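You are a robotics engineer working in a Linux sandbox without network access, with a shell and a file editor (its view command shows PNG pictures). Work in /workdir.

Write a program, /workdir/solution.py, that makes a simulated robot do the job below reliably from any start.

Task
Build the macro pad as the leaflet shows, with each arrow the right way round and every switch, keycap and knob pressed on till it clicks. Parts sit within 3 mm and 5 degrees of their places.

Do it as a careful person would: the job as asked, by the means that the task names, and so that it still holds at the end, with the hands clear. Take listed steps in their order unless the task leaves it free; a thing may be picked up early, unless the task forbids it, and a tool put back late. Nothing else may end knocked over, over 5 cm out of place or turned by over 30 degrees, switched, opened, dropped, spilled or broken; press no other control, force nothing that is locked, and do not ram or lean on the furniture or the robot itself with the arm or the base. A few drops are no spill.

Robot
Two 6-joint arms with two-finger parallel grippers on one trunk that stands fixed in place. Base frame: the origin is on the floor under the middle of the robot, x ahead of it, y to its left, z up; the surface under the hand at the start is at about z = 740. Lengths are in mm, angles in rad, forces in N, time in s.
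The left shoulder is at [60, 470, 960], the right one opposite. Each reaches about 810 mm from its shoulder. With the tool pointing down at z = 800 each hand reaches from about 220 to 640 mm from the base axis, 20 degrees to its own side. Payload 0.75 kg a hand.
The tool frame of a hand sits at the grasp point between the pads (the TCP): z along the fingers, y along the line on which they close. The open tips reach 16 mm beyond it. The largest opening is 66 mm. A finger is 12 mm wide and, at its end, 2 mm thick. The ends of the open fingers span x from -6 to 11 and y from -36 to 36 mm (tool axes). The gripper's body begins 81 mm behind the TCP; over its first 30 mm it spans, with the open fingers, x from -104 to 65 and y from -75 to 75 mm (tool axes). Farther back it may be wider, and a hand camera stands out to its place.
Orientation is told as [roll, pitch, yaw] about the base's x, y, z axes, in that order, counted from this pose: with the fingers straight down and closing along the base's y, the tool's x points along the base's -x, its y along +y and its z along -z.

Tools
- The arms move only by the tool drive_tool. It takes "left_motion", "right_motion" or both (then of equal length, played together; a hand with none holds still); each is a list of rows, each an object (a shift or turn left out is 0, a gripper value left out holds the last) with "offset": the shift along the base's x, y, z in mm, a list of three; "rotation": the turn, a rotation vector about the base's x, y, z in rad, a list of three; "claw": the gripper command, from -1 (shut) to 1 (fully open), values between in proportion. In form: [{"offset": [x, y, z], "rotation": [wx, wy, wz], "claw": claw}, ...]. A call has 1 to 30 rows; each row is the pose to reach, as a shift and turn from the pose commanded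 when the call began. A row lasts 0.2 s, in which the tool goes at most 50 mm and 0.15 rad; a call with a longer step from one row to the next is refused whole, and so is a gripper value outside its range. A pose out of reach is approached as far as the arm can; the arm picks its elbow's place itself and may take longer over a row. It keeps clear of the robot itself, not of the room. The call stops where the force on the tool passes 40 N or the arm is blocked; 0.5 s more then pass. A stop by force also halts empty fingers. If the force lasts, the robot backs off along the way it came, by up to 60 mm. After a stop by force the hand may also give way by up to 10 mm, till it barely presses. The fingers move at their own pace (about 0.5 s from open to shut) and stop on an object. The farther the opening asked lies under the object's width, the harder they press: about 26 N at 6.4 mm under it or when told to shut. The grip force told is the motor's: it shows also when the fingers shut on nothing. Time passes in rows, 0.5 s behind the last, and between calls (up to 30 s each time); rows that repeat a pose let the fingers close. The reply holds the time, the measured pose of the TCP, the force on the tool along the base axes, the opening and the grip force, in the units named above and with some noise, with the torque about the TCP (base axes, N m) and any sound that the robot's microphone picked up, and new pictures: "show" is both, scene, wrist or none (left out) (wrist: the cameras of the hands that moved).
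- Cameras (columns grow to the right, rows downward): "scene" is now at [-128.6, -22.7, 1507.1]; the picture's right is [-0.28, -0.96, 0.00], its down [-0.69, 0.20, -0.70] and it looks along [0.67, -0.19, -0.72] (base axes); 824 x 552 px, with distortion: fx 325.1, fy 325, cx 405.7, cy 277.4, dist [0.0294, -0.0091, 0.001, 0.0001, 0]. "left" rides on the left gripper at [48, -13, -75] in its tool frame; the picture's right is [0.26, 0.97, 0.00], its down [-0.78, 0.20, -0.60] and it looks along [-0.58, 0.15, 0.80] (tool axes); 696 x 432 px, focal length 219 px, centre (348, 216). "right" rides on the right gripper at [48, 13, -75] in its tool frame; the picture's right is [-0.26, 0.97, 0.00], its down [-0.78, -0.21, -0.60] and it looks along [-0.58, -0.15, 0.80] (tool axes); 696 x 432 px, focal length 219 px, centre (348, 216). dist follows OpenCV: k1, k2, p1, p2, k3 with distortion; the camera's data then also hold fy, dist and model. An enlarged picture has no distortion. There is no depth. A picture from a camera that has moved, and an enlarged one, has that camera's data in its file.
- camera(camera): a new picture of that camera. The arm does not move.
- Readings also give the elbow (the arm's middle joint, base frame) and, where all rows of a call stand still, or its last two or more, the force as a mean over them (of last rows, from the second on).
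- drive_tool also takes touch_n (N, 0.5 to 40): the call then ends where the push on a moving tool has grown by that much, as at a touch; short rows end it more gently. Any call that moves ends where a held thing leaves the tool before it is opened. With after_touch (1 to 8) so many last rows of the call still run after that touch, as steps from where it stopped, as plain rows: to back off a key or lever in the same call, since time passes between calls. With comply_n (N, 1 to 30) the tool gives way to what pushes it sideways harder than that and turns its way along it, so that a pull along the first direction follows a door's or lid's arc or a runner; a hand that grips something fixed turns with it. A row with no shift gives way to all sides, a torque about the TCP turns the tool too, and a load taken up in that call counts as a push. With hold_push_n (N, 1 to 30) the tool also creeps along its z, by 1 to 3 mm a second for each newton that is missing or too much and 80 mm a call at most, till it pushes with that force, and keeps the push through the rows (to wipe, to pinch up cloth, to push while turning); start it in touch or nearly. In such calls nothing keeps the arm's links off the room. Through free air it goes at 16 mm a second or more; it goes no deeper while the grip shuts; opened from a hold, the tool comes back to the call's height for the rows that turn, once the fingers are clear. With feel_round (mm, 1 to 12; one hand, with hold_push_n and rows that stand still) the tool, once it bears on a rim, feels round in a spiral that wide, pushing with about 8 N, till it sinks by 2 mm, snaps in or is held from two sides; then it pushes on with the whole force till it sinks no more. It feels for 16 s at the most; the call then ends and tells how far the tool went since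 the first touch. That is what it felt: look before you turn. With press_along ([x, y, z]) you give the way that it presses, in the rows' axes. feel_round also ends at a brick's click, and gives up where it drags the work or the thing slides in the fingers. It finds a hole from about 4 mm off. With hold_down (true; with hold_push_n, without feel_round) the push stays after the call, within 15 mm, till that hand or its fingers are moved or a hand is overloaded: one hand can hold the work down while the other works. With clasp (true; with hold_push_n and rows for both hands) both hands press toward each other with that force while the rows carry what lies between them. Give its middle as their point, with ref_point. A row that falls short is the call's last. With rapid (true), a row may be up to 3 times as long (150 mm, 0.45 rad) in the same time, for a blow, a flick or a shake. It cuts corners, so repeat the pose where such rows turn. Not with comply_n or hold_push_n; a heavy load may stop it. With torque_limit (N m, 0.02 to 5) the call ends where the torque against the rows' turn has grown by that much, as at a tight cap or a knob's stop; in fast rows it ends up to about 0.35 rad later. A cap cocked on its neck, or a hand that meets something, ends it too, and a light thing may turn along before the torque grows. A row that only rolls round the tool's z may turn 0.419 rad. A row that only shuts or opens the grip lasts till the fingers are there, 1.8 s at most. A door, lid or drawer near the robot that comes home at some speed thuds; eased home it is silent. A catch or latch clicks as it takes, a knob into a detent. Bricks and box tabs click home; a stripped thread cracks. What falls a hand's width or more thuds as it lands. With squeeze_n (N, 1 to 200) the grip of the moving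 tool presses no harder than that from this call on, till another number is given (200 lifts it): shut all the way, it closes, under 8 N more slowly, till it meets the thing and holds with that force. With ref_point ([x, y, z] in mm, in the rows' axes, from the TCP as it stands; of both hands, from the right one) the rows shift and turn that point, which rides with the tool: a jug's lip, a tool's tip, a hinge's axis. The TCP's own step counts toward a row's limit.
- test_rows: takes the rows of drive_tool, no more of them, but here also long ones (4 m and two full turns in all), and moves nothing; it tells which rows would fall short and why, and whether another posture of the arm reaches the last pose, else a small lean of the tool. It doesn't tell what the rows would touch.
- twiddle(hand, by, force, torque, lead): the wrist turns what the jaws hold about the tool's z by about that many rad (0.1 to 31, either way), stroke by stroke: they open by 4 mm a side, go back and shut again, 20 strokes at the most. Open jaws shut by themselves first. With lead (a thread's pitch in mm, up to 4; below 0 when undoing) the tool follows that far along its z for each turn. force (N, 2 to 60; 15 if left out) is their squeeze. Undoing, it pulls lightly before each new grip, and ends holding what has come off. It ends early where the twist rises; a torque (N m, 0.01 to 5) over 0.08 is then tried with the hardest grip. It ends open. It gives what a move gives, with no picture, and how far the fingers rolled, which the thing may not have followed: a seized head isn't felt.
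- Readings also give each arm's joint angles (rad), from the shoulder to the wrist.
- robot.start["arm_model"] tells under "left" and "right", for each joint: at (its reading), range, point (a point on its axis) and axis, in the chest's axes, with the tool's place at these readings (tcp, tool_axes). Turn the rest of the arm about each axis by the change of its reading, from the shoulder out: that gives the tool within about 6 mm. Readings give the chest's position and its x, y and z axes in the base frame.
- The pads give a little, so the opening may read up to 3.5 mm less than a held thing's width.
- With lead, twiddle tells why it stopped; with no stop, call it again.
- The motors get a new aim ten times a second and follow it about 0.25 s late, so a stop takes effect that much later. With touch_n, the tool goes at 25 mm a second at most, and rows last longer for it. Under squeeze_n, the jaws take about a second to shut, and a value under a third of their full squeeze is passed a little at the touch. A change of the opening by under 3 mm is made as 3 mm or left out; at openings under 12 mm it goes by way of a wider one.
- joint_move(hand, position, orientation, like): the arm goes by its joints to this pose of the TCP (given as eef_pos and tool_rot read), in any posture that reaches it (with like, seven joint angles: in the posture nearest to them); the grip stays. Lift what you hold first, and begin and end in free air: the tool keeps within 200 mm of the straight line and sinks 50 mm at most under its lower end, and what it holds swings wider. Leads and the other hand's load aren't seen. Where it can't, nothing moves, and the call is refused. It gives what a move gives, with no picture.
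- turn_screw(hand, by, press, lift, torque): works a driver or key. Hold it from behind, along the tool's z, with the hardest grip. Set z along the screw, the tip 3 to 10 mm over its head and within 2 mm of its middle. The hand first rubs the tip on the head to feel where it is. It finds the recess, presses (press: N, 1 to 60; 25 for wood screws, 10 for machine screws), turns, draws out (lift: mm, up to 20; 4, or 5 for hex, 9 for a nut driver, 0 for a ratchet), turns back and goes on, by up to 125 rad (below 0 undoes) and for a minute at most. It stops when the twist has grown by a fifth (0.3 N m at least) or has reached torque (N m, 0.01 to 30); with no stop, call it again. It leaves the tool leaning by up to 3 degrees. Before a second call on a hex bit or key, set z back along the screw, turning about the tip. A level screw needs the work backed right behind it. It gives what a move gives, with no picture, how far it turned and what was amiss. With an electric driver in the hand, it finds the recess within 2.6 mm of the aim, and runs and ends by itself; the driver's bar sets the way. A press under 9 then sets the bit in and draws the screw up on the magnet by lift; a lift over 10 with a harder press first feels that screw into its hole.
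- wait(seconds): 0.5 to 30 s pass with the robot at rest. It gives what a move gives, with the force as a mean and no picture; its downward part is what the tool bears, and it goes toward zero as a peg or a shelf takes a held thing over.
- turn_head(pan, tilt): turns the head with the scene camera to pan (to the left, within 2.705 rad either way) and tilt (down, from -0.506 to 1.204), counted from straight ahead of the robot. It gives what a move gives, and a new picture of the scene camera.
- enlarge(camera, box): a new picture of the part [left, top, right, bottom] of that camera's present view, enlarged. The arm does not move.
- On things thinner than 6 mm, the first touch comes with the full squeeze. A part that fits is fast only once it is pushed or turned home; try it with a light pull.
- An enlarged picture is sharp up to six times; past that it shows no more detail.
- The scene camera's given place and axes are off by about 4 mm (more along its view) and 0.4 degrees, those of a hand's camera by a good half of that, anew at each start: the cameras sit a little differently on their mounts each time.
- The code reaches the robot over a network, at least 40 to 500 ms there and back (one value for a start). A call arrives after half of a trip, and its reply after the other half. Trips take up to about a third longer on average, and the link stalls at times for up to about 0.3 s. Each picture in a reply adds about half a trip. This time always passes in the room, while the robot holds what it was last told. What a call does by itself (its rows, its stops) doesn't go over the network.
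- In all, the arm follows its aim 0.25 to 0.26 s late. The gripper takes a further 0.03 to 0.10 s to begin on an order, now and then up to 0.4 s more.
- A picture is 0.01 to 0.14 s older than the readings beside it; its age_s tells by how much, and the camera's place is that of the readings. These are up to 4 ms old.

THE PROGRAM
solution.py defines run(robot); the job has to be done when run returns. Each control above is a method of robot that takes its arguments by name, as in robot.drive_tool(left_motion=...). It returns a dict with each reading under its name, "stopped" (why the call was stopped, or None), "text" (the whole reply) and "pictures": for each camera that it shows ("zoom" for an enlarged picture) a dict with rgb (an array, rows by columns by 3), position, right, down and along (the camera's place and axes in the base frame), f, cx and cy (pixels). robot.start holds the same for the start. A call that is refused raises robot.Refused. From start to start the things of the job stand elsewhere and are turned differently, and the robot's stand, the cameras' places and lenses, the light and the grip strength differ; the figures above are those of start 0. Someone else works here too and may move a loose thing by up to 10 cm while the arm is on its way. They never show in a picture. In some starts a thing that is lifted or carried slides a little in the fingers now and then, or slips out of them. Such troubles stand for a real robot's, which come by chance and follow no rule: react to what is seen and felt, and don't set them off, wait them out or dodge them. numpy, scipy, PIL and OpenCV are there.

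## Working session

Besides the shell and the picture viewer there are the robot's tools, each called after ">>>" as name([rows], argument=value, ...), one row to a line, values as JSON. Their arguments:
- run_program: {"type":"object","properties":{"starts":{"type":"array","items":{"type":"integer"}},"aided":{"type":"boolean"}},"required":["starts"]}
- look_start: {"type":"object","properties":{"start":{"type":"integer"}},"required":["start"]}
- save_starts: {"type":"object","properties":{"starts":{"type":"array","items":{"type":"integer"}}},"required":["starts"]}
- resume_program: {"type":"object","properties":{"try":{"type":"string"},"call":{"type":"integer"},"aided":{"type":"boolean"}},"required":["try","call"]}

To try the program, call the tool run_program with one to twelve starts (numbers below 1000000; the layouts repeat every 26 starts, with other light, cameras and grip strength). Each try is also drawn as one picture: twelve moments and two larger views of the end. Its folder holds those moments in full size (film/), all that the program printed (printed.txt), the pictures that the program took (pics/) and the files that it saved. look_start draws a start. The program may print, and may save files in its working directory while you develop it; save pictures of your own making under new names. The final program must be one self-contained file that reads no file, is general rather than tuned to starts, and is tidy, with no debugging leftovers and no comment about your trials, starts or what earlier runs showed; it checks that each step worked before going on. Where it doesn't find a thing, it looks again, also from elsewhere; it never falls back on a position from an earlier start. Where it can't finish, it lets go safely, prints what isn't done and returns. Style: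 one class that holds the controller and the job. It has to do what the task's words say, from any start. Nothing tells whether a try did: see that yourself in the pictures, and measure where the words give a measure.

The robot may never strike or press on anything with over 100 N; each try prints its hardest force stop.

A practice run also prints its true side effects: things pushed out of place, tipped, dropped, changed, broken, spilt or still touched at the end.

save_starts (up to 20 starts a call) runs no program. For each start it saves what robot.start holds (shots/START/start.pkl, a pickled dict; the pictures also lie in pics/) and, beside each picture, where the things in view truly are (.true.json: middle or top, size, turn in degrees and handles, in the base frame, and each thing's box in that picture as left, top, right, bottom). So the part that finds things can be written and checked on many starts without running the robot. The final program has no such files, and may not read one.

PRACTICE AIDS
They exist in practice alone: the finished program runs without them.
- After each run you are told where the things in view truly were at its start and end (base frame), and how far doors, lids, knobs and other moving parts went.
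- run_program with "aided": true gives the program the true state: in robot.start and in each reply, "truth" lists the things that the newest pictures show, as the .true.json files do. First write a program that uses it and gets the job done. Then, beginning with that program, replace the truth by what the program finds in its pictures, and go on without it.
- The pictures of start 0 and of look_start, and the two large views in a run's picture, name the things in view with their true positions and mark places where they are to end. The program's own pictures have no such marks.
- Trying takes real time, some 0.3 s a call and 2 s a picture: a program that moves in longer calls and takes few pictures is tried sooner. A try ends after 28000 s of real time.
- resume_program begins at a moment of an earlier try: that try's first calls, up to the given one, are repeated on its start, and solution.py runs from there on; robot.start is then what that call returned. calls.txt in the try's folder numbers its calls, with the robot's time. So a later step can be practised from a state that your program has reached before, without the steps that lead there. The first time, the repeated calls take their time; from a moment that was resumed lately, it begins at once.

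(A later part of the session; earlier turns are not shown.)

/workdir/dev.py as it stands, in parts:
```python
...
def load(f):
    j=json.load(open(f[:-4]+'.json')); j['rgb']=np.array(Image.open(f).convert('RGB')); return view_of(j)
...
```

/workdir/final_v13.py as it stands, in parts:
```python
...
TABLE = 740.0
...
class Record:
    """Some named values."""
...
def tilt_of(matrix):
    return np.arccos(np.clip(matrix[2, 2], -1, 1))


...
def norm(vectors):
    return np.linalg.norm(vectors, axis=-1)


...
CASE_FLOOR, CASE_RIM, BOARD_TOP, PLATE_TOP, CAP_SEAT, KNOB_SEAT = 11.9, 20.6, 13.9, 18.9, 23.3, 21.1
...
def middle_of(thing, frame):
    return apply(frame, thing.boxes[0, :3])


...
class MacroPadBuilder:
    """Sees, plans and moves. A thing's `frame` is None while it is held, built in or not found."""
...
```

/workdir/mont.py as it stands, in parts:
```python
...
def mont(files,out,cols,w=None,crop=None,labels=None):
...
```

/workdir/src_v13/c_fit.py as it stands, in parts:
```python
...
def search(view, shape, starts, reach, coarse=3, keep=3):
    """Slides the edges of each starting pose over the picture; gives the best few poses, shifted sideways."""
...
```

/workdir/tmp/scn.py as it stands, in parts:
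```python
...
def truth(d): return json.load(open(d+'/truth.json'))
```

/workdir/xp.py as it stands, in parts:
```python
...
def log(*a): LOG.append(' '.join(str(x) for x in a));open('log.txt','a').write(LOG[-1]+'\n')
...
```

```bash
cd /workdir && awk '/\[184 419s\]/,/\[235 538s\] RECOVER/' runs/052_start1056/log.txt | grep -v "adopt" | cut -c1-170; ls runs/052_start1056 | grep -E "fit_0(18|19|20|21)" | tr '\n' ' '; cat mont.py
```

```text
[184 419s] take switch left  tool tilt 0.3 lean 0.0 cost 6.9 at [477. 218. 740.] 25 tilt 0 stop None
      drv 185 [-1.1 -1.2  2.2 -0.1 -0.1 -0.3] F [ 2.9  0.8 -0.6] o 17.2
      drv 186 [-0.3  0.6 -1.3  0.   0.1 -0.1] F [-0.6  0.5  0.9] o 27.7
     fit 187 120 0.78 350 [-1.1  1.1 -0.9  0.   0.4  0.4] sd [2.5 2.4 1.1 0.3 0.3 4.2]
      drv 188 [-0.6  0.  -1.2 -0.  -0.2  0.1] F [-0.2 -1.   2.2] o 27.7
      drv 189 [ 0.8 -0.3 -0.6  0.  -0.   0.1] F [-3.1  1.9  1.2] o 27.7
      drv 190 [ 1.3 -0.6 -0.6 -0.1 -0.1  0.1] F [-4.5  2.8  0.9] o 12.2
      drv 192 [-0.8 -0.2 -1.8  0.4  0.1  0.1] F [-1.7  2.6  0.5] o 12.2
     fit 193 120 0.59 222 [-1.5  0.6 -0.1  0.6  0.8  0.3] sd [1.  0.5 0.6 1.  1.7 0.9]
     fit 193 120 0.68 220 [-1.5  0.5 -2.4  1.  -1.1  0.2] sd [ 3.5  1.3  3.   4.4 10.9  5.5]
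    load [-2.2 -0.   1.8  1.3  0.7  0.2] SLID 
     fit 194 354 0.73 1402 [-1.7 -0.7  0.3 -0.6  0.7 -2.3] sd [2.4 2.4 1.  0.3 0.3 1.2]
[194 447s] feel switch span 574 q [ 1.06  1.02  0.86 -0.14  1.03 -2.4 ] tilt 0.29 ()
      rel 195 [ 1.1  2.   8.1  5.7 -5.7  0. ] F [-1.   0.3  1.6] o 12.2
      rel 196 [ 0.6  1.   4.5  5.6 -5.8  0.2] F [-0.5  1.   8.9] o 12.2
      rel 197 [-2.  -2.1  4.6  5.3 -5.9  0.4] F [ 2.2 -4.5  7.2] o 12.2
      rel 198 [-1.9 -0.7  3.5 -0.4 -0.2  0.4] F [-3.2  5.3  7.8] o 12.2
      rel 199 [-0.9  0.6  3.2  0.5 -0.4 -0.2] F [ 0.7 -0.5 11.8] o 12.2
      rel 200 [-0.6  0.7  3.   0.6 -0.6 -0.4] F [ 0.1 -1.2 12. ] o 12.2
      rel 201 [-0.3  0.1  2.2  0.1 -1.  -0.2] F [ 2.1 -2.5 18. ] o 12.3
      rel 202 [-1.  -1.1  1.7 -0.3 -0.9  0.1] F [ 1.3  0.  24.7] o 12.3
[202 467s] pressed switch False
      drv 203 [ 1.  -1.3  2.6 -0.3 -0.2  0.1] F [ 0.2 -1.  -2.1] o 12.3
      drv 204 [ 2.1 -2.7  5.6 -0.5 -0.3  0.1] F [ 2.6 -2.2 -1.8] o 17.3
      drv 205 [ 1.1 -0.1  1.3  0.1  0.2  0.2] F [ 1.1 -1.  -2.4] o 17.3
      drv 208 [-1.7 -1.4  1.7 -0.2 -0.6  0.2] F [ 3.1 -0.5  0.3] o 17.3
      drv 209 [-1.4 -0.  -2.6 -0.3  0.3 -0.2] F [-0.8 -0.8  0.6] o 0.0
     fit 210 354 0.66 1005 [-0.6 -2.  -0.3 -0.2 -0.2  0. ] sd [2.4 2.3 0.7 0.3 0.3 1.2]
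      drv 211 [ 0.1 -0.1  0.6 -0.   0.1  0.2] F [0.3 0.8 1.5] o 0.0
      drv 212 [ 1.6  1.7  8.9  0.7 -0.5  0.1] F [-1.5 -1.6 14. ] o 0.0
      drv 213 [ 1.8  3.7  8.7  0.8 -0.5  0.2] F [-0.9 -0.3 12. ] o 0.0
      drv 214 [ 1.5  6.8 19.1  1.3 -0.9  0.4] F [-9.3 -6.8 23.8] o 0.0
      drv 215 [-1.2 11.  20.1  1.6 -0.9  0.9] F [-4.4 -2.9 27.5] o 0.0
   !! 216 stopped in row 3 (right hand): the force on the tool passed its limit at 49 N (the readings are from after the stop); the commanded pose is now the measured one
      drv 216 [0. 0. 0. 0. 0. 0.] F [0.  1.8 2.6] o 0.0
[216 502s] MISHAP stopped in row 3 (right hand): the force on the tool passed its limit at 49 N (the readings are from after the stop); the commanded pose is now the meas
[216 502s] RECOVER
      drv 217 [ 5.   2.1 10.   0.8 -0.4 -0.3] F [ 1.7  2.2 -1.2] o 0.0
      drv 219 [-0.3  0.9  1.5 -0.2 -0.   0.1] F [1.8 0.8 0.4] o 0.0
[226 511s] survey missing []
      drv 227 [-1.2 -0.1 -1.6 -0.1  0.3 -0.1] F [ 0.3 -0.6  0.6] o 0.0
     fit 228 354 0.6 1035 [-0.2 -0.3  0.2 -0.  -0.   0.2] sd [2.3 2.3 0.7 0.3 0.3 1.2]
      drv 229 [-0.4 -1.6 -2.2 -0.2 -0.1  0.3] F [-1.  -0.9  0.8] o 0.0
      drv 230 [-0.7  0.6 -0.6  0.   0.1 -0.2] F [0.8 0.  1.5] o 0.0
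      drv 231 [-2.   4.   7.1  0.5 -0.2  0.3] F [-4.9 -4.6 12. ] o 0.0
      drv 232 [ 2.5  5.3 11.9  1.1 -0.6 -0. ] F [-1.   0.1 13.3] o 0.0
      drv 233 [ 5.3  9.8 21.   2.3 -1.4 -0.2] F [-1.2  0.7 23.8] o 0.0
      drv 234 [ 0.6 12.4 16.6  2.  -1.2  0.4] F [-0.1  2.5 19.8] o 0.0
   !! 235 stopped in row 3 (right hand): the force on the tool passed its limit at 48 N (the readings are from after the stop); the commanded pose is now the measured one
      drv 235 [0. 0. 0. 0. 0. 0.] F [-0.5 -0.7  5.5] o 0.0
[235 538s] MISHAP stopped in row 3 (right hand): the force on the tool passed its limit at 48 N (the readings are from after the stop); the commanded pose is now the meas
[235 538s] RECOVER
fit_0187_0.jpg fit_0193_0.jpg fit_0193_1.jpg fit_0194_0.jpg fit_0210_0.jpg import sys
from PIL import Image, ImageDraw
def mont(files,out,cols,w=None,crop=None,labels=None):
    ims=[Image.open(f).convert('RGB') if isinstance(f,str) else Image.fromarray(f) for f in files]
    if crop: ims=[i.crop(crop) for i in ims]
    if w: ims=[i.resize((w,int(i.height*w/i.width)),Image.LANCZOS) for i in ims]
    W=max(i.width for i in ims);H=max(i.height for i in ims)
    M=Image.new('RGB',(W*cols,H*((len(ims)+cols-1)//cols)))
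    d=ImageDraw.Draw(M)
    for k,i in enumerate(ims):
        M.paste(i,(W*(k%cols),H*(k//cols)))
        l=labels[k] if labels else (files[k].replace('runs/','').replace('/pics','') if isinstance(files[k],str) else str(k))
        d.text((W*(k%cols)+3,H*(k//cols)+3),l,fill=(255,0,255))
    M.save(out)
if __name__=='__main__':
    mont(sys.argv[4:],sys.argv[1],int(sys.argv[2]),int(sys.argv[3]) or None)
```

```bash
cd /workdir && d=runs/052_start1056; ls $d/pics | grep -E "^0?(193|194|210|228|618|621)" ; python mont.py tmp/m.png 3 620 $d/fit_0193_1.jpg $d/fit_0194_0.jpg $d/fit_0210_0.jpg $d/fit_0228_0.jpg $(ls $d/pics/618*.png $d/pics/621*.png); python - <<'E'
import json
for l in open('/workdir/runs/052_start1056/truth.jsonl'):
    n,t=json.loads(l)
    if n in (187,193,194,210,228,618): print(n,[(x['name'][:10],x['centre'],x.get('tilt'),x.get('yaw')) for x in t if 'case' in x['name'] or ('switch' in x['name'] and x['centre'][2]>750) or 'orange' in x['name'] and n>600])
E
```

```text
193_zoom.json
193_zoom.png
194_zoom.json
194_zoom.png
228_zoom.json
228_zoom.png
187 [('macro pad ', [400.0, -75.0, 750.0], 0, 69.0), ('switch pla', [398.0, -73.0, 756.0], 0, 69.0), ('key switch', [394.0, -121.0, 762.0], 0, 159.0)]
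193 [('macro pad ', [400.0, -75.0, 750.0], 0, 69.0), ('switch pla', [398.0, -73.0, 756.0], 0, 69.0), ('key switch', [394.0, -121.0, 762.0], 0, 159.0), ('key switch', [386.0, -63.0, 783.0], 2, 162.0)]
194 [('macro pad ', [400.0, -75.0, 750.0], 0, 69.0), ('switch pla', [398.0, -73.0, 756.0], 0, 69.0), ('key switch', [394.0, -121.0, 762.0], 0, 159.0), ('key switch', [386.0, -63.0, 783.0], 2, 162.0)]
210 [('macro pad ', [400.0, -75.0, 750.0], 0, 69.0), ('switch pla', [397.0, -74.0, 756.0], 0, 69.0), ('key switch', [394.0, -121.0, 762.0], 0, 159.0), ('key switch', [389.0, -64.0, 767.0], 0, 160.0)]
228 [('macro pad ', [400.0, -75.0, 750.0], 0, 69.0), ('switch pla', [398.0, -73.0, 756.0], 0, 69.0), ('key switch', [394.0, -121.0, 762.0], 0, 159.0), ('key switch', [385.0, -66.0, 765.0], 76, 115.0)]
618 [('macro pad ', [388.0, -83.0, 750.0], 0, 68.0), ('switch pla', [386.0, -81.0, 756.0], 0, 68.0), ('key switch', [391.0, -106.0, 762.0], 0, 70.0), ('key switch', [381.0, -129.0, 762.0], 0, 158.0), ('orange key', [360.0, -100.0, 770.0], 26, 62.0), ('key switch', [400.0, -83.0, 762.0], 0, -110.0), ('key switch', [375.0, -73.0, 762.0], 0, -112.0), ('key switch', [356.0, -119.0, 762.0], 0, -23.0), ('key switch', [366.0, -96.0, 762.0], 0, 158.0)]ls: cannot access 'runs/052_start1056/pics/618*.png': No such file or directory
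ls: cannot access 'runs/052_start1056/pics/621*.png': No such file or directory
```

View /workdir/tmp/m.png

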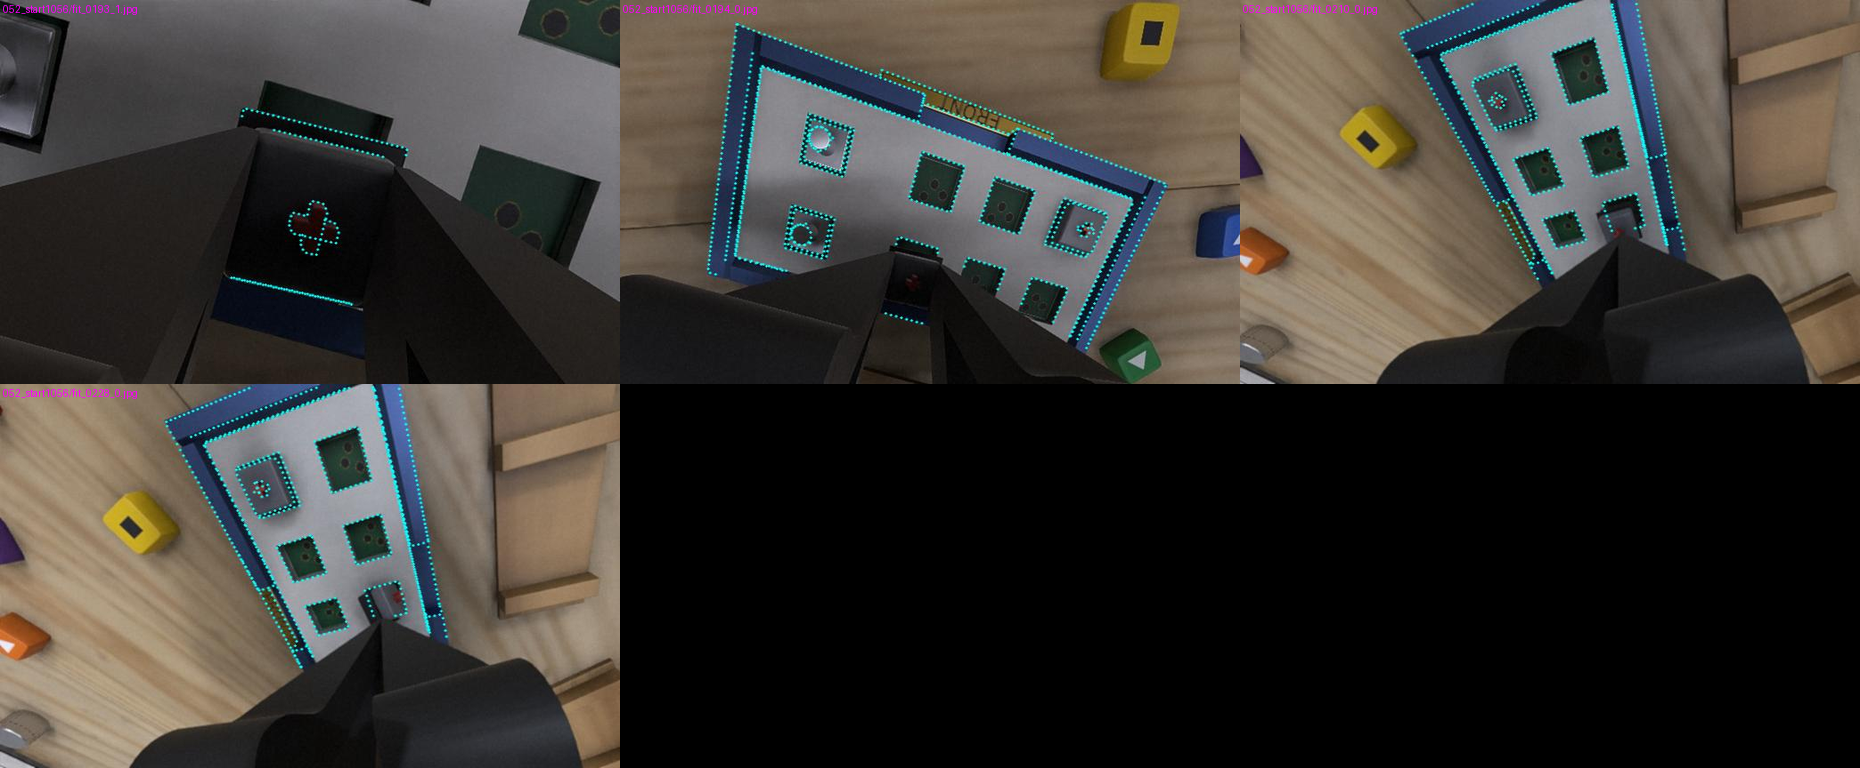

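```bash
cd /workdir && sed -n '/^def fit_stray/,/^def [a-z_]*(.*/p' src/e_scene.py; grep -n "^def " src/e_scene.py src/c_fit.py src/b_shapes.py | cut -c1-140; sed -n '/^def resting/,/^def fit_stray/p' src/e_scene.py; python - <<'E'
import pickle,cv2,numpy as np,sys
sys.path.insert(0,'/workdir')
from mont import mont
ims=[]
for n in (618,621,624,627):
    d=pickle.load(open(f'/workdir/runs/052_start1056/insp_{n:04d}.pkl','rb'));ims.append(cv2.imdecode(d['jpg'],1))
mont(ims,'/workdir/tmp/m.png',2,696)
E
```

```text
def fit_stray(view, thing, place, levels):
    """The likeliest ways in which a small part lies near a place: as it can rest on some levels, or any way."""
    def turned(tilt, heading, spin=0.0):
        return flat(*place, heading) @ pose(turn=(0, tilt, 0)) @ flat(*-thing.boxes[0, :3], spin)

    results, reach = [], 20 * view.f / norm(place - view.frame[:3, 3])
    for level, tilt in itertools.product(levels, RESTING_TILTS[thing.kind]):
        height = level + turned(tilt, 0)[2, 3] - apply(turned(tilt, 0), thing.shape.corners)[:, 2].min()
        starts = [turned(tilt, heading) for heading in np.arange(24) * np.pi / 12]
        for start in search(view, thing.shape, [raised(start, height - start[2, 3]) for start in starts], reach, 3, 4):
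            start[:3, 3] = on_level(view, project(view, start[:3, 3]), height)
            results.append(fit([view], thing.shape, start, [4, 4, 0.4, 0.02, 0.02, 0.2], (10, 6, 3)))
            results[-1].resting = True
    for tilt in np.linspace(0, np.pi, 9):
        starts = [turned(tilt, heading, spin) for spin in np.arange(1 if thing.kind == "knob" else 4) * np.pi / 8
                  for heading in np.linspace(0, 2 * np.pi, max(round(16 * np.sin(tilt)), 4), endpoint=False)]
        for start in search(view, thing.shape, starts, reach, 3, 3):
            results.append(fit([view], thing.shape, start, [4, 4, 4, 0.2, 0.2, 0.2], (12, 8, 5, 3)))
            results[-1].resting = False
    kept = []
    for found in sorted(results, key=lambda found: -evidence(found) * (1.5 if found.resting else 1)):
        if all(norm(gap(found.frame, other.frame)[:3]) > 5 or found.frame[:3, 2] @ other.frame[:3, 2] < 0.97
               for other in kept):
            kept.append(found)
    return kept


def fit_large(view, thing, place, yaw):
src/e_scene.py:10:def bench_points(cells, height):
src/e_scene.py:15:def bench_cells(points):
src/e_scene.py:20:def bench_pixels(view, height):
src/e_scene.py:24:def disc(radius):
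src/e_scene.py:28:def grown(mask, radius):
src/e_scene.py:32:def share_within(mask, radius, beyond=0):
src/e_scene.py:40:def bench_map(view, height):
src/e_scene.py:56:def tinted(bench, name, radius):
src/e_scene.py:60:def peaks_of(bench, merit, least, count, apart):
src/e_scene.py:69:def small_merits(bench, thing, upright):
src/e_scene.py:83:def small_leads(bench, thing, known):
src/e_scene.py:89:def stray_leads(bench, thing, known, near):
src/e_scene.py:97:def large_leads(bench, thing):
src/e_scene.py:114:def fit_on_level(view, shape, starts, reach, spread, keep):
src/e_scene.py:124:def fit_small(view, thing, place, merit):
src/e_scene.py:133:def evidence(found):
src/e_scene.py:138:def fit_stray(view, thing, place, levels):
src/e_scene.py:165:def fit_large(view, thing, place, yaw):
src/e_scene.py:179:def distinct(sightings):
src/e_scene.py:188:def covered(view, height, bodies):
src/e_scene.py:196:def clutter_of(bench, known, eye):
src/c_fit.py:5:def view_of(picture):
src/c_fit.py:13:def project(view, points):
src/c_fit.py:18:def rays(view, pixels):
src/c_fit.py:23:def cropped(view, points, margin):
src/c_fit.py:31:def stitched(views):
src/c_fit.py:44:def on_level(view, pixels, height):
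src/c_fit.py:49:def inside(view, pixels, margin=0):
src/c_fit.py:54:def hidden(points, eye, solids):
src/c_fit.py:67:def beside_screens(view, points, normals, offsets):
src/c_fit.py:74:def unexplained(view):
src/c_fit.py:85:def values_at(image, pixels):
src/c_fit.py:90:def edge_points(view, shape, frame, spacing):
src/c_fit.py:116:def cue_image(view, cue, blur):
src/c_fit.py:125:def cue_value(name, logs):
src/c_fit.py:134:def responses(view, pixels, normal, cues, offsets, blur):
src/c_fit.py:159:def find_edges(view, shape, frame, reach, spacing):
src/c_fit.py:181:def match(view, points, frame, width):
src/c_fit.py:190:def pixel_slopes(view, points, frame):
src/c_fit.py:200:def fit(views, shape, start, spread, reaches=(12, 6, 3), prior=None):
src/c_fit.py:225:def search(view, shape, starts, reach, coarse=3, keep=3):
src/c_fit.py:247:def shrunk(view, factor):
src/c_fit.py:257:def edge_map(view, cue, sector, border):
src/b_shapes.py:22:def rectangle(width, depth, z, x=0.0, y=0.0):
src/b_shapes.py:26:def block(width, depth, bottom, top, x=0.0, y=0.0):
src/b_shapes.py:30:def circle(radius, z, x=0.0, y=0.0, count=32):
src/b_shapes.py:35:def rounded(width, radius, z):
src/b_shapes.py:42:def planes_of(corners, margin=-0.12):
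src/b_shapes.py:47:def placed(solids, frame):
src/b_shapes.py:52:def make_shape(solids=(), outlines=(), loops=(), strokes=()):
src/b_shapes.py:68:def combined(members):
src/b_shapes.py:80:def plate_shape():
src/b_shapes.py:87:def board_shape():
src/b_shapes.py:96:def case_shape():
src/b_shapes.py:118:def switch_shape():
src/b_shapes.py:127:def cap_shape(colour):
src/b_shapes.py:140:def knob_shape():
src/b_shapes.py:145:def finger_points(points, side, opening):
src/b_shapes.py:150:def fingertips_shape(opening):
src/b_shapes.py:155:def finger_solids(opening, margin):
```

View /workdir/tmp/m.png

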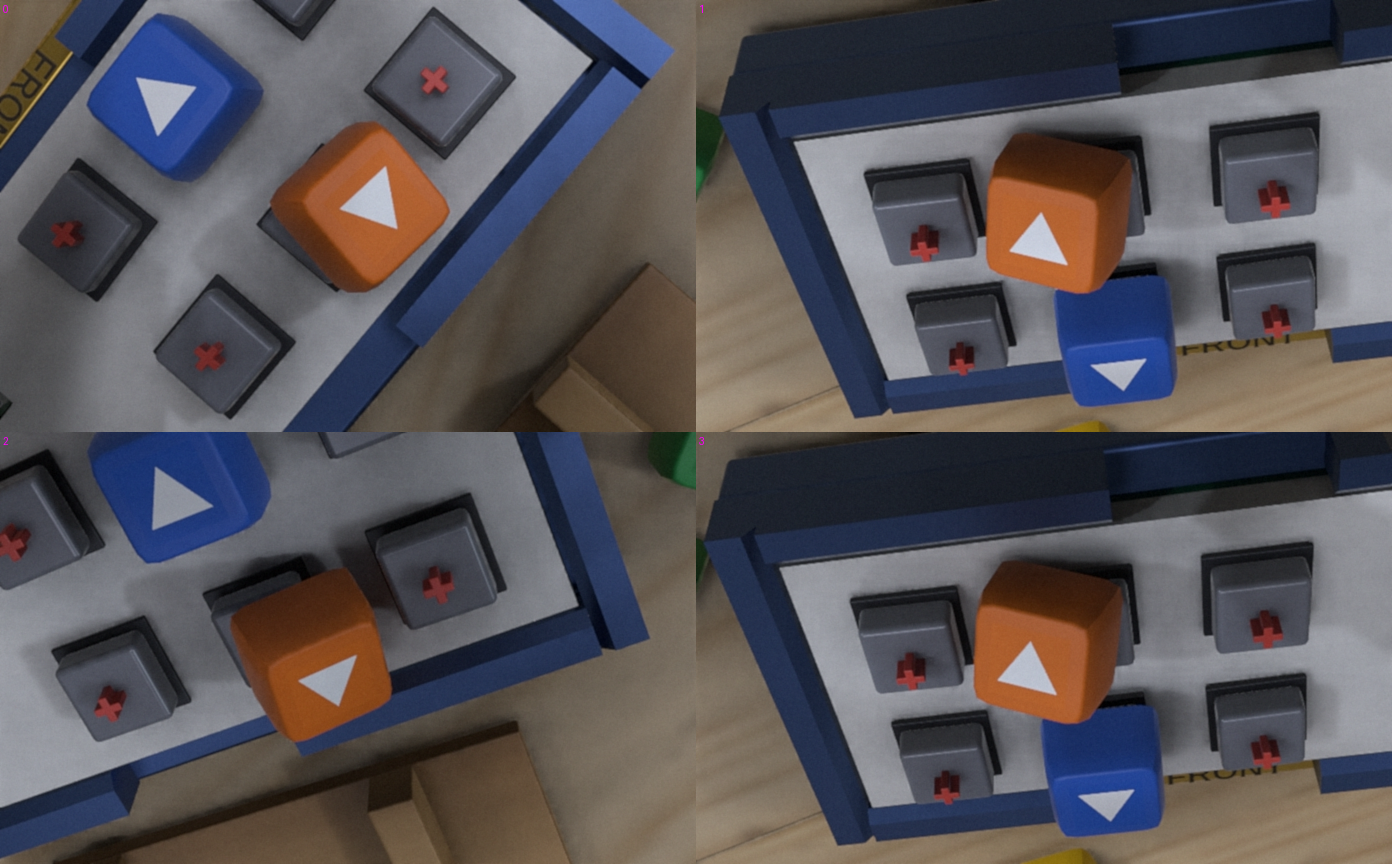

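```bash
cd /workdir && nproc; ls runs/*/insp_*.pkl | wc -l; ls runs/*/insp_*.pkl | cut -d/ -f2 | cut -d_ -f1 | uniq -c | tr '\n' ' '; cat tmp/det2.py | head -20; sed -n 64,135p src/c_fit.py; sed -n 178,274p src/c_fit.py; sed -n 127,142p src/b_shapes.py; sed -n 130,137p src/e_scene.py
```

```text
2
1447
     84 038      21 039     125 040     253 041      19 042       3 045     553 046     126 048      25 050     238 052 # survey on saved scenes of runs, with the state of the checkpoint before it
import sys,time;sys.path.insert(0,'/workdir')
from dev import *
for _f in sorted(glob.glob('/workdir/src/[m-z]_*.py')): pass
exec(compile(''.join(open(f).read() for f in sorted(glob.glob('/workdir/src/[m-z]_*.py'))),'core','exec'))
class B(MacroPadBuilder):
    def adopt(s,view,things,sightings):
        s.msg+=f' {things[0].name[:3]}:'+','.join(f'{int(100*f.score)}' for f in sightings[max(len(things)-1,0):len(things)+1]);super().adopt(view,things,sightings)
def builder(n=7):
    s=B(Record(start=pickle.load(open(f'/workdir/shots/{n}/start.pkl','rb'))));s.msg='';return s
def scene(run,n):
    f=f'{run}/scene_{n:04d}';fr,ff,mid=pickle.load(open(f+'.pkl','rb'));return Record(rgb=np.ascontiguousarray(cv2.imread(f+'.jpg')[...,::-1]),frame=fr,told=fr,f=ff,middle=mid,cues={},screens=[],known=[])
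if __name__=='__main__':
  for a in sys.argv[1:]:
    run,*ns=a.split(',');run='runs/'+run;_,_,T=run_data(run)
    for n in [int(x) for x in ns] or [int(f[-8:-4]) for f in sorted(glob.glob(run+'/scene_*.jpg'))]:
        s=builder();cks=[f for f in sorted(glob.glob(run+'/ck_*.ck')) if int(f[-7:-3])>=n] or sorted(glob.glob(run+'/ck_*.ck'))[-1:]
        old=pickle.load(open(cks[0],'rb'))
        for t,o in zip(s.things,old['things']):
            if o.seated: s.count_in(t)
    return result


def beside_screens(view, points, normals, offsets):
    """Which edges, at so many pixels along the normals from some points, touch something that stands in front."""
    eye = view.frame[:3, 3]
    per_pixel = normals @ view.frame[:3, :2].T * ((points - eye) @ view.frame[:3, 2:3]) / view.f
    return np.any([hidden(points + (offsets + side) * per_pixel, eye, view.screens) for side in (-2.5, 2.5)], 0)


def unexplained(view):
    """Which pixels lie off the edges of the things that are known to be in a view."""
    if "unexplained" not in view.cues:
        mask = np.ones(view.rgb.shape[:2], np.float32)
        for point in view.known:
            radius = round(0.6 * view.f / norm(point - view.frame[:3, 3]))
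            cv2.circle(mask, np.rint(project(view, point)).astype(int).tolist(), radius, 0, -1)
        view.cues["unexplained"] = mask
    return view.cues["unexplained"]


def values_at(image, pixels):
    pixels = np.clip(np.rint(pixels), 0, np.subtract(image.shape[1::-1], 1)).astype(int)
    return image[pixels[..., 1], pixels[..., 0]]


def edge_points(view, shape, frame, spacing):
    """Visible points on a shape's edges, about `spacing` pixels apart; an edge's cue is higher on its left."""
    world = apply(frame, shape.corners)
    pixels = project(view, world)
    chains = [(shape.lines[:, :2], shape.lines[:, 2])] if len(shape.lines) else []
    for members, cue in shape.outlines:
        ring = members[cv2.convexHull(pixels[members].astype(np.float32), clockwise=True, returnPoints=False)[:, 0]]
        chains.append((np.c_[ring, np.roll(ring, -1)], np.full(len(ring), cue)))
    ends, cues = (np.concatenate(column) for column in zip(*chains))
    along = pixels[ends[:, 1]] - pixels[ends[:, 0]]
    length = np.minimum(norm(along), 2000)
    total = np.cumsum(length)
    marks = np.arange(spacing / 2, total[-1], spacing)
    which = np.searchsorted(total, marks)
    share = 1 - (total[which] - marks) / length[which]
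    ends, cues, along = ends[which], cues[which], along[which]
    local = shape.corners[ends[:, 0]] * (1 - share[:, None]) + shape.corners[ends[:, 1]] * share[:, None]
    world = apply(frame, local)
    eye = view.frame[:3, 3]
    keep = inside(view, project(view, world), 3) & ((world - eye) @ view.frame[:3, 2] > 20)
    keep[keep] = ~hidden(local[keep], apply(inverse(frame), eye), shape.solids)
    normal = np.c_[along[:, 1], -along[:, 0]] / norm(along)[:, None]
    keep[keep] = ~beside_screens(view, world[keep], normal[keep], 0.0)
    return Record(local=local[keep], normal=normal[keep], cues=cues[keep], ends=ends[keep], share=share[keep])


def cue_image(view, cue, blur):
    """The picture as one cue sees it, in logarithmic units so that the light's strength drops out."""
    name = CUES[cue]
    if (name, blur) not in view.cues:
        smooth = cv2.GaussianBlur(view.rgb.astype(np.float32), (0, 0), blur)
        view.cues[name, blur] = cue_value(name, np.log(smooth + 14))
    return view.cues[name, blur]


def cue_value(name, logs):
    if name == "any":
        return logs
    if name in CAP_TINTS:
        tint = np.stack([logs[..., 0] - logs[..., 1], logs[..., 2] - logs[..., 1]], -1)
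        return -np.minimum(norm(tint - np.float32(CAP_TINTS[name])), 0.9)
    return logs @ np.float32(CUE_WEIGHTS[name])


def responses(view, pixels, normal, cues, offsets, blur):
    """Edge strength at the given offsets along each point's normal."""
    return points


def match(view, points, frame, width):
    """Distance of each point to the edge that suits it best, and a weight that fades with that distance."""
    shift = np.sum((project(view, apply(frame, points.local)) - points.pixels) * points.normal, 1)
    misses = points.offsets - shift[:, None]
    weights = points.merit / (1 + (misses / width) ** 2) ** 2
    best = np.argmax(weights, 1)[:, None]
    return np.take_along_axis(misses, best, 1)[:, 0], np.take_along_axis(weights, best, 1)[:, 0]


def pixel_slopes(view, points, frame):
    """How each point moves along its normal with a shift and a turn of the frame."""
    world = apply(frame, points.local)
    local = (world - view.frame[:3, 3]) @ view.frame[:3, :3]
    depth = local[:, 2:]
    slope = np.c_[points.normal, -np.sum(points.normal * local[:, :2] / depth, 1)] * view.f / depth
    slope = slope @ view.frame[:3, :3].T
    return np.c_[slope, np.cross(world - frame[:3, 3], slope)]


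def fit(views, shape, start, spread, reaches=(12, 6, 3), prior=None):
    """Refines a pose on the edges in some views. `spread` is the prior's covariance, or its six deviations."""
    spread = np.asarray(spread, float)
    stiffness = np.linalg.inv(spread) if spread.ndim == 2 else np.diag(spread ** -2.0)
    prior = start if prior is None else prior
    frame, system = start, stiffness
    for reach in reaches:
        found = [find_edges(view, shape, frame, reach, 4.0) for view in views]
        for width in np.geomspace(reach / 2, max(reach / 5, 0.9), 5):
            system, pull = stiffness.copy(), stiffness @ gap(frame, prior)
            for view, points in zip(views, found):
                miss, weight = match(view, points, frame, width)
                slopes = pixel_slopes(view, points, frame)
                weighted = slopes.T * (weight / (4 + 2 * width ** 2))
                system += weighted @ slopes
                pull += weighted @ miss
            frame = moved(frame, np.linalg.solve(system, pull))
    weights = np.concatenate([match(view, points, frame, 2.0)[1] for view, points in zip(views, found)])
    fresh = np.concatenate([values_at(unexplained(view), points.pixels) > 0 for view, points in zip(views, found)])
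    weights, cues = weights[fresh], np.concatenate([points.cues for points in found])[fresh]
    lacking = any(np.sum(cues == cue) > 12 and weights[cues == cue].mean() < 0.15 for cue in set(cues))
    return Record(frame=frame, score=float(weights.mean()) if len(weights) > 12 else 0.0, count=len(weights),
                  lacking=lacking, firmness=system - stiffness, pull=stiffness @ gap(prior, frame))


def search(view, shape, starts, reach, coarse=3, keep=3):
    """Slides the edges of each starting pose over the picture; gives the best few poses, shifted sideways."""
    small = shrunk(view, coarse)
    span = int(reach / coarse) + 1
    size = 2 * span + 1
    results = []
    for start in starts:
        points = edge_points(small, shape, start, 3.0)
        if len(points.cues) < 12:
            continue
        pixels = np.rint(project(small, apply(start, points.local))).astype(int)
        sectors = np.rint(np.arctan2(points.normal[:, 1], points.normal[:, 0]) * 8 / np.pi).astype(int) % 16
        votes = np.zeros((size, size), np.float32)
        for (column, row), cue, sector in zip(pixels, points.cues, sectors):
            votes += edge_map(small, cue, sector, span)[row:row + size, column:column + size]
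        _, top, _, spot = cv2.minMaxLoc(votes)
        depth = (start[:3, 3] - view.frame[:3, 3]) @ view.frame[:3, 2]
        shift = view.frame[:3, :2] @ (np.array(spot) - span) * depth / small.f
        results.append((top / (len(pixels) + 10), moved(start, shift)))
    return [frame for _, frame in sorted(results, key=lambda result: -result[0])[:keep]]


def shrunk(view, factor):
    if ("shrunk", factor) not in view.cues:
        rgb = cv2.resize(view.rgb, None, fx=1 / factor, fy=1 / factor, interpolation=cv2.INTER_AREA)
        view.cues["shrunk", factor] = Record(rgb=rgb, frame=view.frame, f=view.f / factor, cues={}, known=view.known,
                                             middle=(view.middle + 0.5) / factor - 0.5)
    small = view.cues["shrunk", factor]
    small.screens = view.screens
    return small


def edge_map(view, cue, sector, border):
    """How well each pixel suits an edge of this cue whose normal points into one of 16 sectors."""
    key = ("map", cue, sector, border)
    if key not in view.cues:
        image = cue_image(view, cue, 0.7)
        right, down = np.cos(sector * np.pi / 8), np.sin(sector * np.pi / 8)
        slope_right, slope_down = (cv2.Sobel(image, cv2.CV_32F, *order) / 4 for order in ((1, 0), (0, 1)))
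        across, along = right * slope_right + down * slope_down, right * slope_down - down * slope_right
        if CUES[cue] == "any":
            strength = 0.6 * (norm(across) - norm(along))
        elif CUES[cue] == "stripe":
            strength = 2 * (image - cv2.GaussianBlur(image, (0, 0), 2))
        else:
            strength = across - np.abs(along)
        strength = np.maximum(strength, 0) * unexplained(view)
        merit = cv2.GaussianBlur(cv2.dilate(strength / (strength + 0.15), np.ones((2, 2))), (0, 0), 0.7)
        view.cues[key] = np.pad(merit.astype(np.float32), border)
    return view.cues[key]
def cap_shape(colour):
    top, mark = 11.4, CAP_MARKS[colour]
    body = np.r_[rounded(18.2, 2.6, 0), rounded(18, 2.6, 2.4), rounded(15.8, 2.4, top - 0.6), rounded(14, 1.5, top)]
    if mark == "dot":
        loop = (circle(3.4, top), "white")
    elif mark == "square":
        loop = (rectangle(6.1, 6.1, top), "dark")
    else:
        base = 0.6 * abs(np.sin(mark)) - 4.05
        loop = (apply(flat(0, 0, top, mark), [[3.95, 0, 0], [base, 4.35, 0], [base, -4.35, 0]]), "white")
    return make_shape([body], [(body, colour)], [loop, (rectangle(14.2, 14.2, 0), "any")])


def knob_shape():
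    body = np.r_[circle(9.5, 0), circle(9.5, 14.9), circle(9.3, 15.4), circle(8.8, 15.6)]
    return make_shape([body], [(body, "any")], [(body[-32:], "any"), (circle(3.3, 0), "any")])
    return found


def evidence(found):
    """How much speaks for a fit: edges that match, the less so if one of the part's colours is lacking."""
    return max(found.score - 0.25, 0) * found.count * (0.4 if found.lacking else 1)
```

```bash
cd /workdir && cat > tmp/cock.py <<'E'
import sys,glob,pickle,time,inspect as I,multiprocessing as mp
sys.path.insert(0,'/workdir')
import dev
import final_v13 as M
from final_v13 import *
cv2.setNumThreads(1)
import types;_m=types.ModuleType("padmod");_m.Record=Record;sys.modules["padmod"]=_m
S=MacroPadBuilder(Record(start=pickle.load(open('/workdir/shots/7/start.pkl','rb'))))
src=I.getsource(M.fit_stray)
V={'old':src,
 'full':src.replace('np.arange(1 if thing.kind == "knob" else 4)','np.arange(1 if thing.kind == "knob" else 4 if tilt > 1.3 else 16 // thing.symmetry)')}
F={}
for k,s in V.items():
    g=dict(vars(M));exec(s,g);F[k]=g['fit_stray']
def one(f):
    d=pickle.load(open(f,'rb'));t=[x for x in S.things if x.name==d['name']][0];out=[]
    for k in F:
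        v=Record(rgb=cv2.imdecode(d['jpg'],1),frame=d['frame'],f=d['f'],middle=d['middle'],screens=d['screens'],known=d.get('known',[]),cues={})
        t0=time.time();R=F[k](v,t,d['place'],[TABLE,TABLE+PLATE_TOP] if d['place'][2]>758 else [TABLE])
        ok=[abs(np.degrees(tilt_of(r.frame))-d['true'][1])<9 and norm(middle_of(t,r.frame)-d['true'][0])<6 for r in R[:4]]
        out.append((ok.index(True) if True in ok else -1,round(R[0].score,2),int(np.degrees(tilt_of(R[0].frame))),round(time.time()-t0,1)))
    return f[14:],d['true'][1],out
fs=[];seen={}
for f in sorted(glob.glob('/workdir/runs/0[45]*/insp_*.pkl')):
    d=pickle.load(open(f,'rb'))
    if d['name'] in('orange','green','blue','purple') and d['true'] and d['true'][1] is not None and 6<d['true'][1]<85 and norm(np.array(d['true'][0])-d['place'])<18 and 'known' in d:
        key=(f.split('/')[3],tuple(d['true'][0]));seen[key]=seen.get(key,0)+1
        if seen[key]<=4: fs.append(f)
print(len(fs))
with mp.Pool(2) as p:
    for r in p.imap(one,fs[:44]): print(*r)
E
timeout 560 python tmp/cock.py
```

```text
27
046_start228/insp_0268.pkl 28 [(-1, 0.47, 12, 3.3), (0, 0.7, 29, 4.6)]
046_start228/insp_0271.pkl 28 [(3, 0.4, 138, 3.2), (0, 0.65, 27, 4.5)]
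046_start228/insp_0290.pkl 28 [(-1, 0.35, 23, 3.1), (0, 0.63, 28, 4.6)]
046_start228/insp_0293.pkl 28 [(3, 0.47, 10, 3.2), (0, 0.65, 27, 4.7)]
046_start228/insp_0450.pkl 25 [(0, 0.7, 25, 3.4), (0, 0.69, 25, 4.8)]
046_start228/insp_0453.pkl 25 [(-1, 0.47, 92, 3.4), (0, 0.64, 24, 4.8)]
048_start258/insp_0314.pkl 25 [(3, 0.52, 10, 3.3), (0, 0.55, 22, 4.8)]
048_start258/insp_0316.pkl 25 [(-1, 0.53, 15, 3.3), (0, 0.7, 23, 5.0)]
048_start258/insp_0327.pkl 25 [(0, 0.49, 21, 3.5), (0, 0.72, 24, 5.0)]
048_start258/insp_0330.pkl 25 [(-1, 0.48, 3, 3.4), (0, 0.68, 24, 4.8)]
048_start260/insp_0406.pkl 27 [(-1, 0.56, 15, 3.6), (0, 0.69, 27, 5.0)]
048_start260/insp_0408.pkl 27 [(3, 0.43, 155, 3.4), (0, 0.65, 26, 4.8)]
052_start1056/insp_0618.pkl 26 [(2, 0.5, 112, 3.4), (0, 0.59, 20, 4.9)]
052_start1056/insp_0621.pkl 26 [(-1, 0.42, 156, 3.4), (0, 0.68, 26, 4.9)]
052_start1056/insp_0624.pkl 26 [(-1, 0.46, 111, 3.3), (0, 0.69, 27, 4.8)]
052_start1056/insp_0627.pkl 26 [(-1, 0.4, 155, 3.3), (0, 0.64, 25, 5.0)]
052_start296/insp_0321.pkl 25 [(0, 0.62, 25, 3.3), (0, 0.63, 25, 4.6)]
052_start296/insp_0325.pkl 25 [(3, 0.44, 46, 3.4), (0, 0.69, 25, 4.8)]
052_start296/insp_0328.pkl 25 [(-1, 0.42, 154, 3.2), (0, 0.68, 25, 4.6)]
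052_start296/insp_0344.pkl 25 [(0, 0.62, 25, 3.3), (0, 0.63, 25, 4.6)]
052_start297/insp_0362.pkl 10 [(0, 0.7, 7, 3.5), (0, 0.7, 7, 4.9)]
052_start297/insp_0366.pkl 10 [(0, 0.66, 9, 3.6), (0, 0.66, 9, 5.1)]
052_start297/insp_0369.pkl 10 [(0, 0.64, 10, 3.3), (0, 0.64, 10, 4.8)]
052_start301/insp_0350.pkl 25 [(2, 0.46, 0, 3.3), (0, 0.71, 25, 4.7)]
052_start301/insp_0354.pkl 25 [(0, 0.55, 24, 3.3), (0, 0.64, 25, 4.8)]
052_start303/insp_0372.pkl 27 [(0, 0.63, 26, 3.5), (0, 0.63, 26, 4.9)]
052_start303/insp_0375.pkl 27 [(0, 0.64, 26, 3.3), (0, 0.64, 26, 4.9)]
```

```bash
cd /workdir && sed -n '/def press(/,/def recover/p' xp.py | head -30; cat > tmp/ph.py <<'E'
import glob,re
for f in sorted(glob.glob('runs/0[345]*/log.txt')):
    L=[l.rstrip() for l in open(f)];last=''
    for i,l in enumerate(L):
        m=re.search(r'\] (?:feel|inspect) (\w+)',l)
        if m: last=m.group(1)+('(i)' if 'inspect' in l else '')
        if 'pressed None' in l or ('passed its limit' in l and 'MISHAP' in l):
            j=i-1
            while j>0 and ' fit ' not in L[j]: j-=1
            D=[re.findall(r'-?\d+\.?\d*',x.split('[',1)[1]) for x in L[j:i] if x.startswith('      drv')]
            D=[d for d in D if float(d[-1])<1]
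            if D: print(f[5:-8],last,l.split()[-1] if 'pressed' in l else 'STOP',' '.join(f'{float(d[2]):.1f}/{float(d[8]):.0f}' for d in D))
E
python tmp/ph.py | cut -c1-130
```

```text
    def press(s,h,forces):
        super().press(h,forces);log(s.at(),'pressed',h.load and h.load.name,s.snapped);s.tries=getattr(s,'tries',[])+[('+' if s.snapped else '-') if h.load else ('!' if s.snapped else '?')]
    def check_laid(s,h,t):
        if t.lean or t is s.pad: return super().check_laid(h,t)
        f=t.frame;r=super().check_laid(h,t);g=deg(gap(np.eye(4),inverse(s.pad.frame@t.seat)@f))
        if norm(g[:3])<20: log(s.at(),'laid',t.name,g,r);s.tries=getattr(s,'tries',[])+[t.kind[0].upper()+('+' if r else '-')]
        return r
    def lay_in(s,h):
        s.lay=h.load
        try: super().lay_in(h)
        finally: s.lay=None
    def recover(s,parts):
037_start39 silver True 2.0/-1 1.2/1 4.3/6 11.2/14 19.4/21
037_start39 gold True 0.9/-1 0.2/1 0.5/0 4.3/9 11.2/12 19.8/22
039_start58 gold True -1.9/-2 0.6/1 -0.7/0 4.6/8 10.8/12 19.6/24
040_start81 silver(i) True -1.2/1 6.3/8 14.9/15 28.5/24
040_start83 gold True -1.0/0 4.7/11 10.3/14
040_start88 gold True -0.8/1 0.2/1 6.8/7 16.1/13 28.9/21
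040_start92 silver True -0.4/2 5.8/11 11.8/17
041_start107 gold(i) True 0.2/1 7.0/7 16.9/13 30.9/22
041_start109 silver(i) True 0.1/2 5.6/12 13.0/15
041_start120 gold True 0.0/1 3.8/8
041_start123 gold True -0.3/1 5.1/10
042_start134 silver True -0.9/1 6.2/10 14.3/17
042_start140 silver True -3.9/1 1.8/1 0.7/1 6.6/13 14.6/13 26.4/21
042_start150 gold True -0.9/0 6.2/9 14.2/13
042_start154 silver True -2.1/0 -0.5/1 1.1/1 5.6/6 14.8/13 26.0/20
045_start1045 gold True 0.3/1 5.7/13 13.1/15 22.1/21
046_start221 gold True -0.4/1 5.8/10 13.3/14
046_start222 switch True -0.7/0 5.1/10
046_start223 gold True 0.3/1 6.2/10 12.5/14 21.6/21
046_start224 switch(i) STOP 0.0/2
046_start224 switch(i) True -1.9/2 0.4/1 5.1/12
046_start227 gold(i) True -0.4/1 6.8/9 14.9/15
046_start228 silver True -3.0/1 0.0/1 5.6/7 12.7/13
046_start230 switch(i) True -0.2/1 -0.3/1 6.9/9 14.9/13
046_start231 switch(i) True -0.3/1 7.0/9 14.6/15
048_start254 switch(i) True -0.8/2 6.1/10 11.6/16
048_start254 switch(i) True -1.8/0 5.0/10 10.5/13
048_start254 gold True -4.1/1 1.9/1 6.5/7 15.0/13 27.6/18
048_start255 switch(i) True 0.2/1 4.6/8 11.0/13
048_start256 switch(i) True 1.2/2 4.9/11
048_start256 switch(i) True -0.2/1 4.6/9 12.2/17
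048_start257 switch True -2.6/1 -0.5/-0 6.4/10 14.7/17 22.8/19
048_start258 switch(i) True 0.4/2 5.9/10 12.0/16
048_start258 silver True -0.4/2 6.0/9 14.4/14 25.2/21 36.0/32
048_start259 switch(i) True 0.4/2 5.0/10
048_start259 switch(i) True -1.6/1 5.8/9 11.9/13
048_start261 gold True -0.9/1 4.8/12 12.9/17
048_start262 switch True -0.7/1 5.1/10 10.8/15
048_start262 gold True -0.4/2 5.8/9 14.2/12 24.7/24
048_start263 switch True -0.4/0 6.5/10 13.1/13
050_start294 gold True -2.0/1 7.0/9 16.5/14 29.8/21
050_start295 silver True -1.7/1 6.1/8 16.0/15
052_start1056 switch STOP 0.6/2 8.9/14 8.7/12 19.1/24 20.1/28 0.0/3
052_start1056 switch STOP -2.2/1 -0.6/2 7.1/12 11.9/13 21.0/24 16.6/20 0.0/6
052_start1056 switch False -1.2/2 10.0/17 11.8/19 20.8/28 29.5/32 35.9/36
052_start1056 switch STOP -0.3/1 9.0/15 11.6/17 21.4/24 28.8/29 0.0/6
052_start1056 switch False -1.1/2 8.1/18 12.0/17 20.9/20 29.1/29 35.7/35
052_start1056 switch STOP 0.4/1 7.2/9 11.8/14 8.5/11 29.2/32 0.0/4
052_start1056 switch False -1.2/1 -4.6/0 9.7/11 20.8/22 28.4/30 34.7/39
052_start1056 switch(i) True -0.5/1 4.6/10 8.6/18
052_start292 switch(i) True 0.1/1 5.0/10 10.0/14
052_start292 silver(i) True -2.3/0 0.1/1 5.1/8 12.3/13 22.1/23
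052_start296 switch(i) True 0.5/3 6.4/10 13.0/14
052_start297 switch(i) True -1.4/2 5.7/10 11.9/14
052_start298 switch(i) True -0.2/1 6.3/10 14.3/15
052_start299 switch True -0.0/1 5.1/7 9.3/12
052_start300 gold True -0.5/1 6.6/10 14.0/16
052_start301 silver(i) True -1.2/1 5.9/9 14.3/14 25.4/21
052_start305 switch(i) True -0.0/2 6.3/10 14.1/14
052_start305 gold True -0.7/2 5.0/7 12.2/14
```

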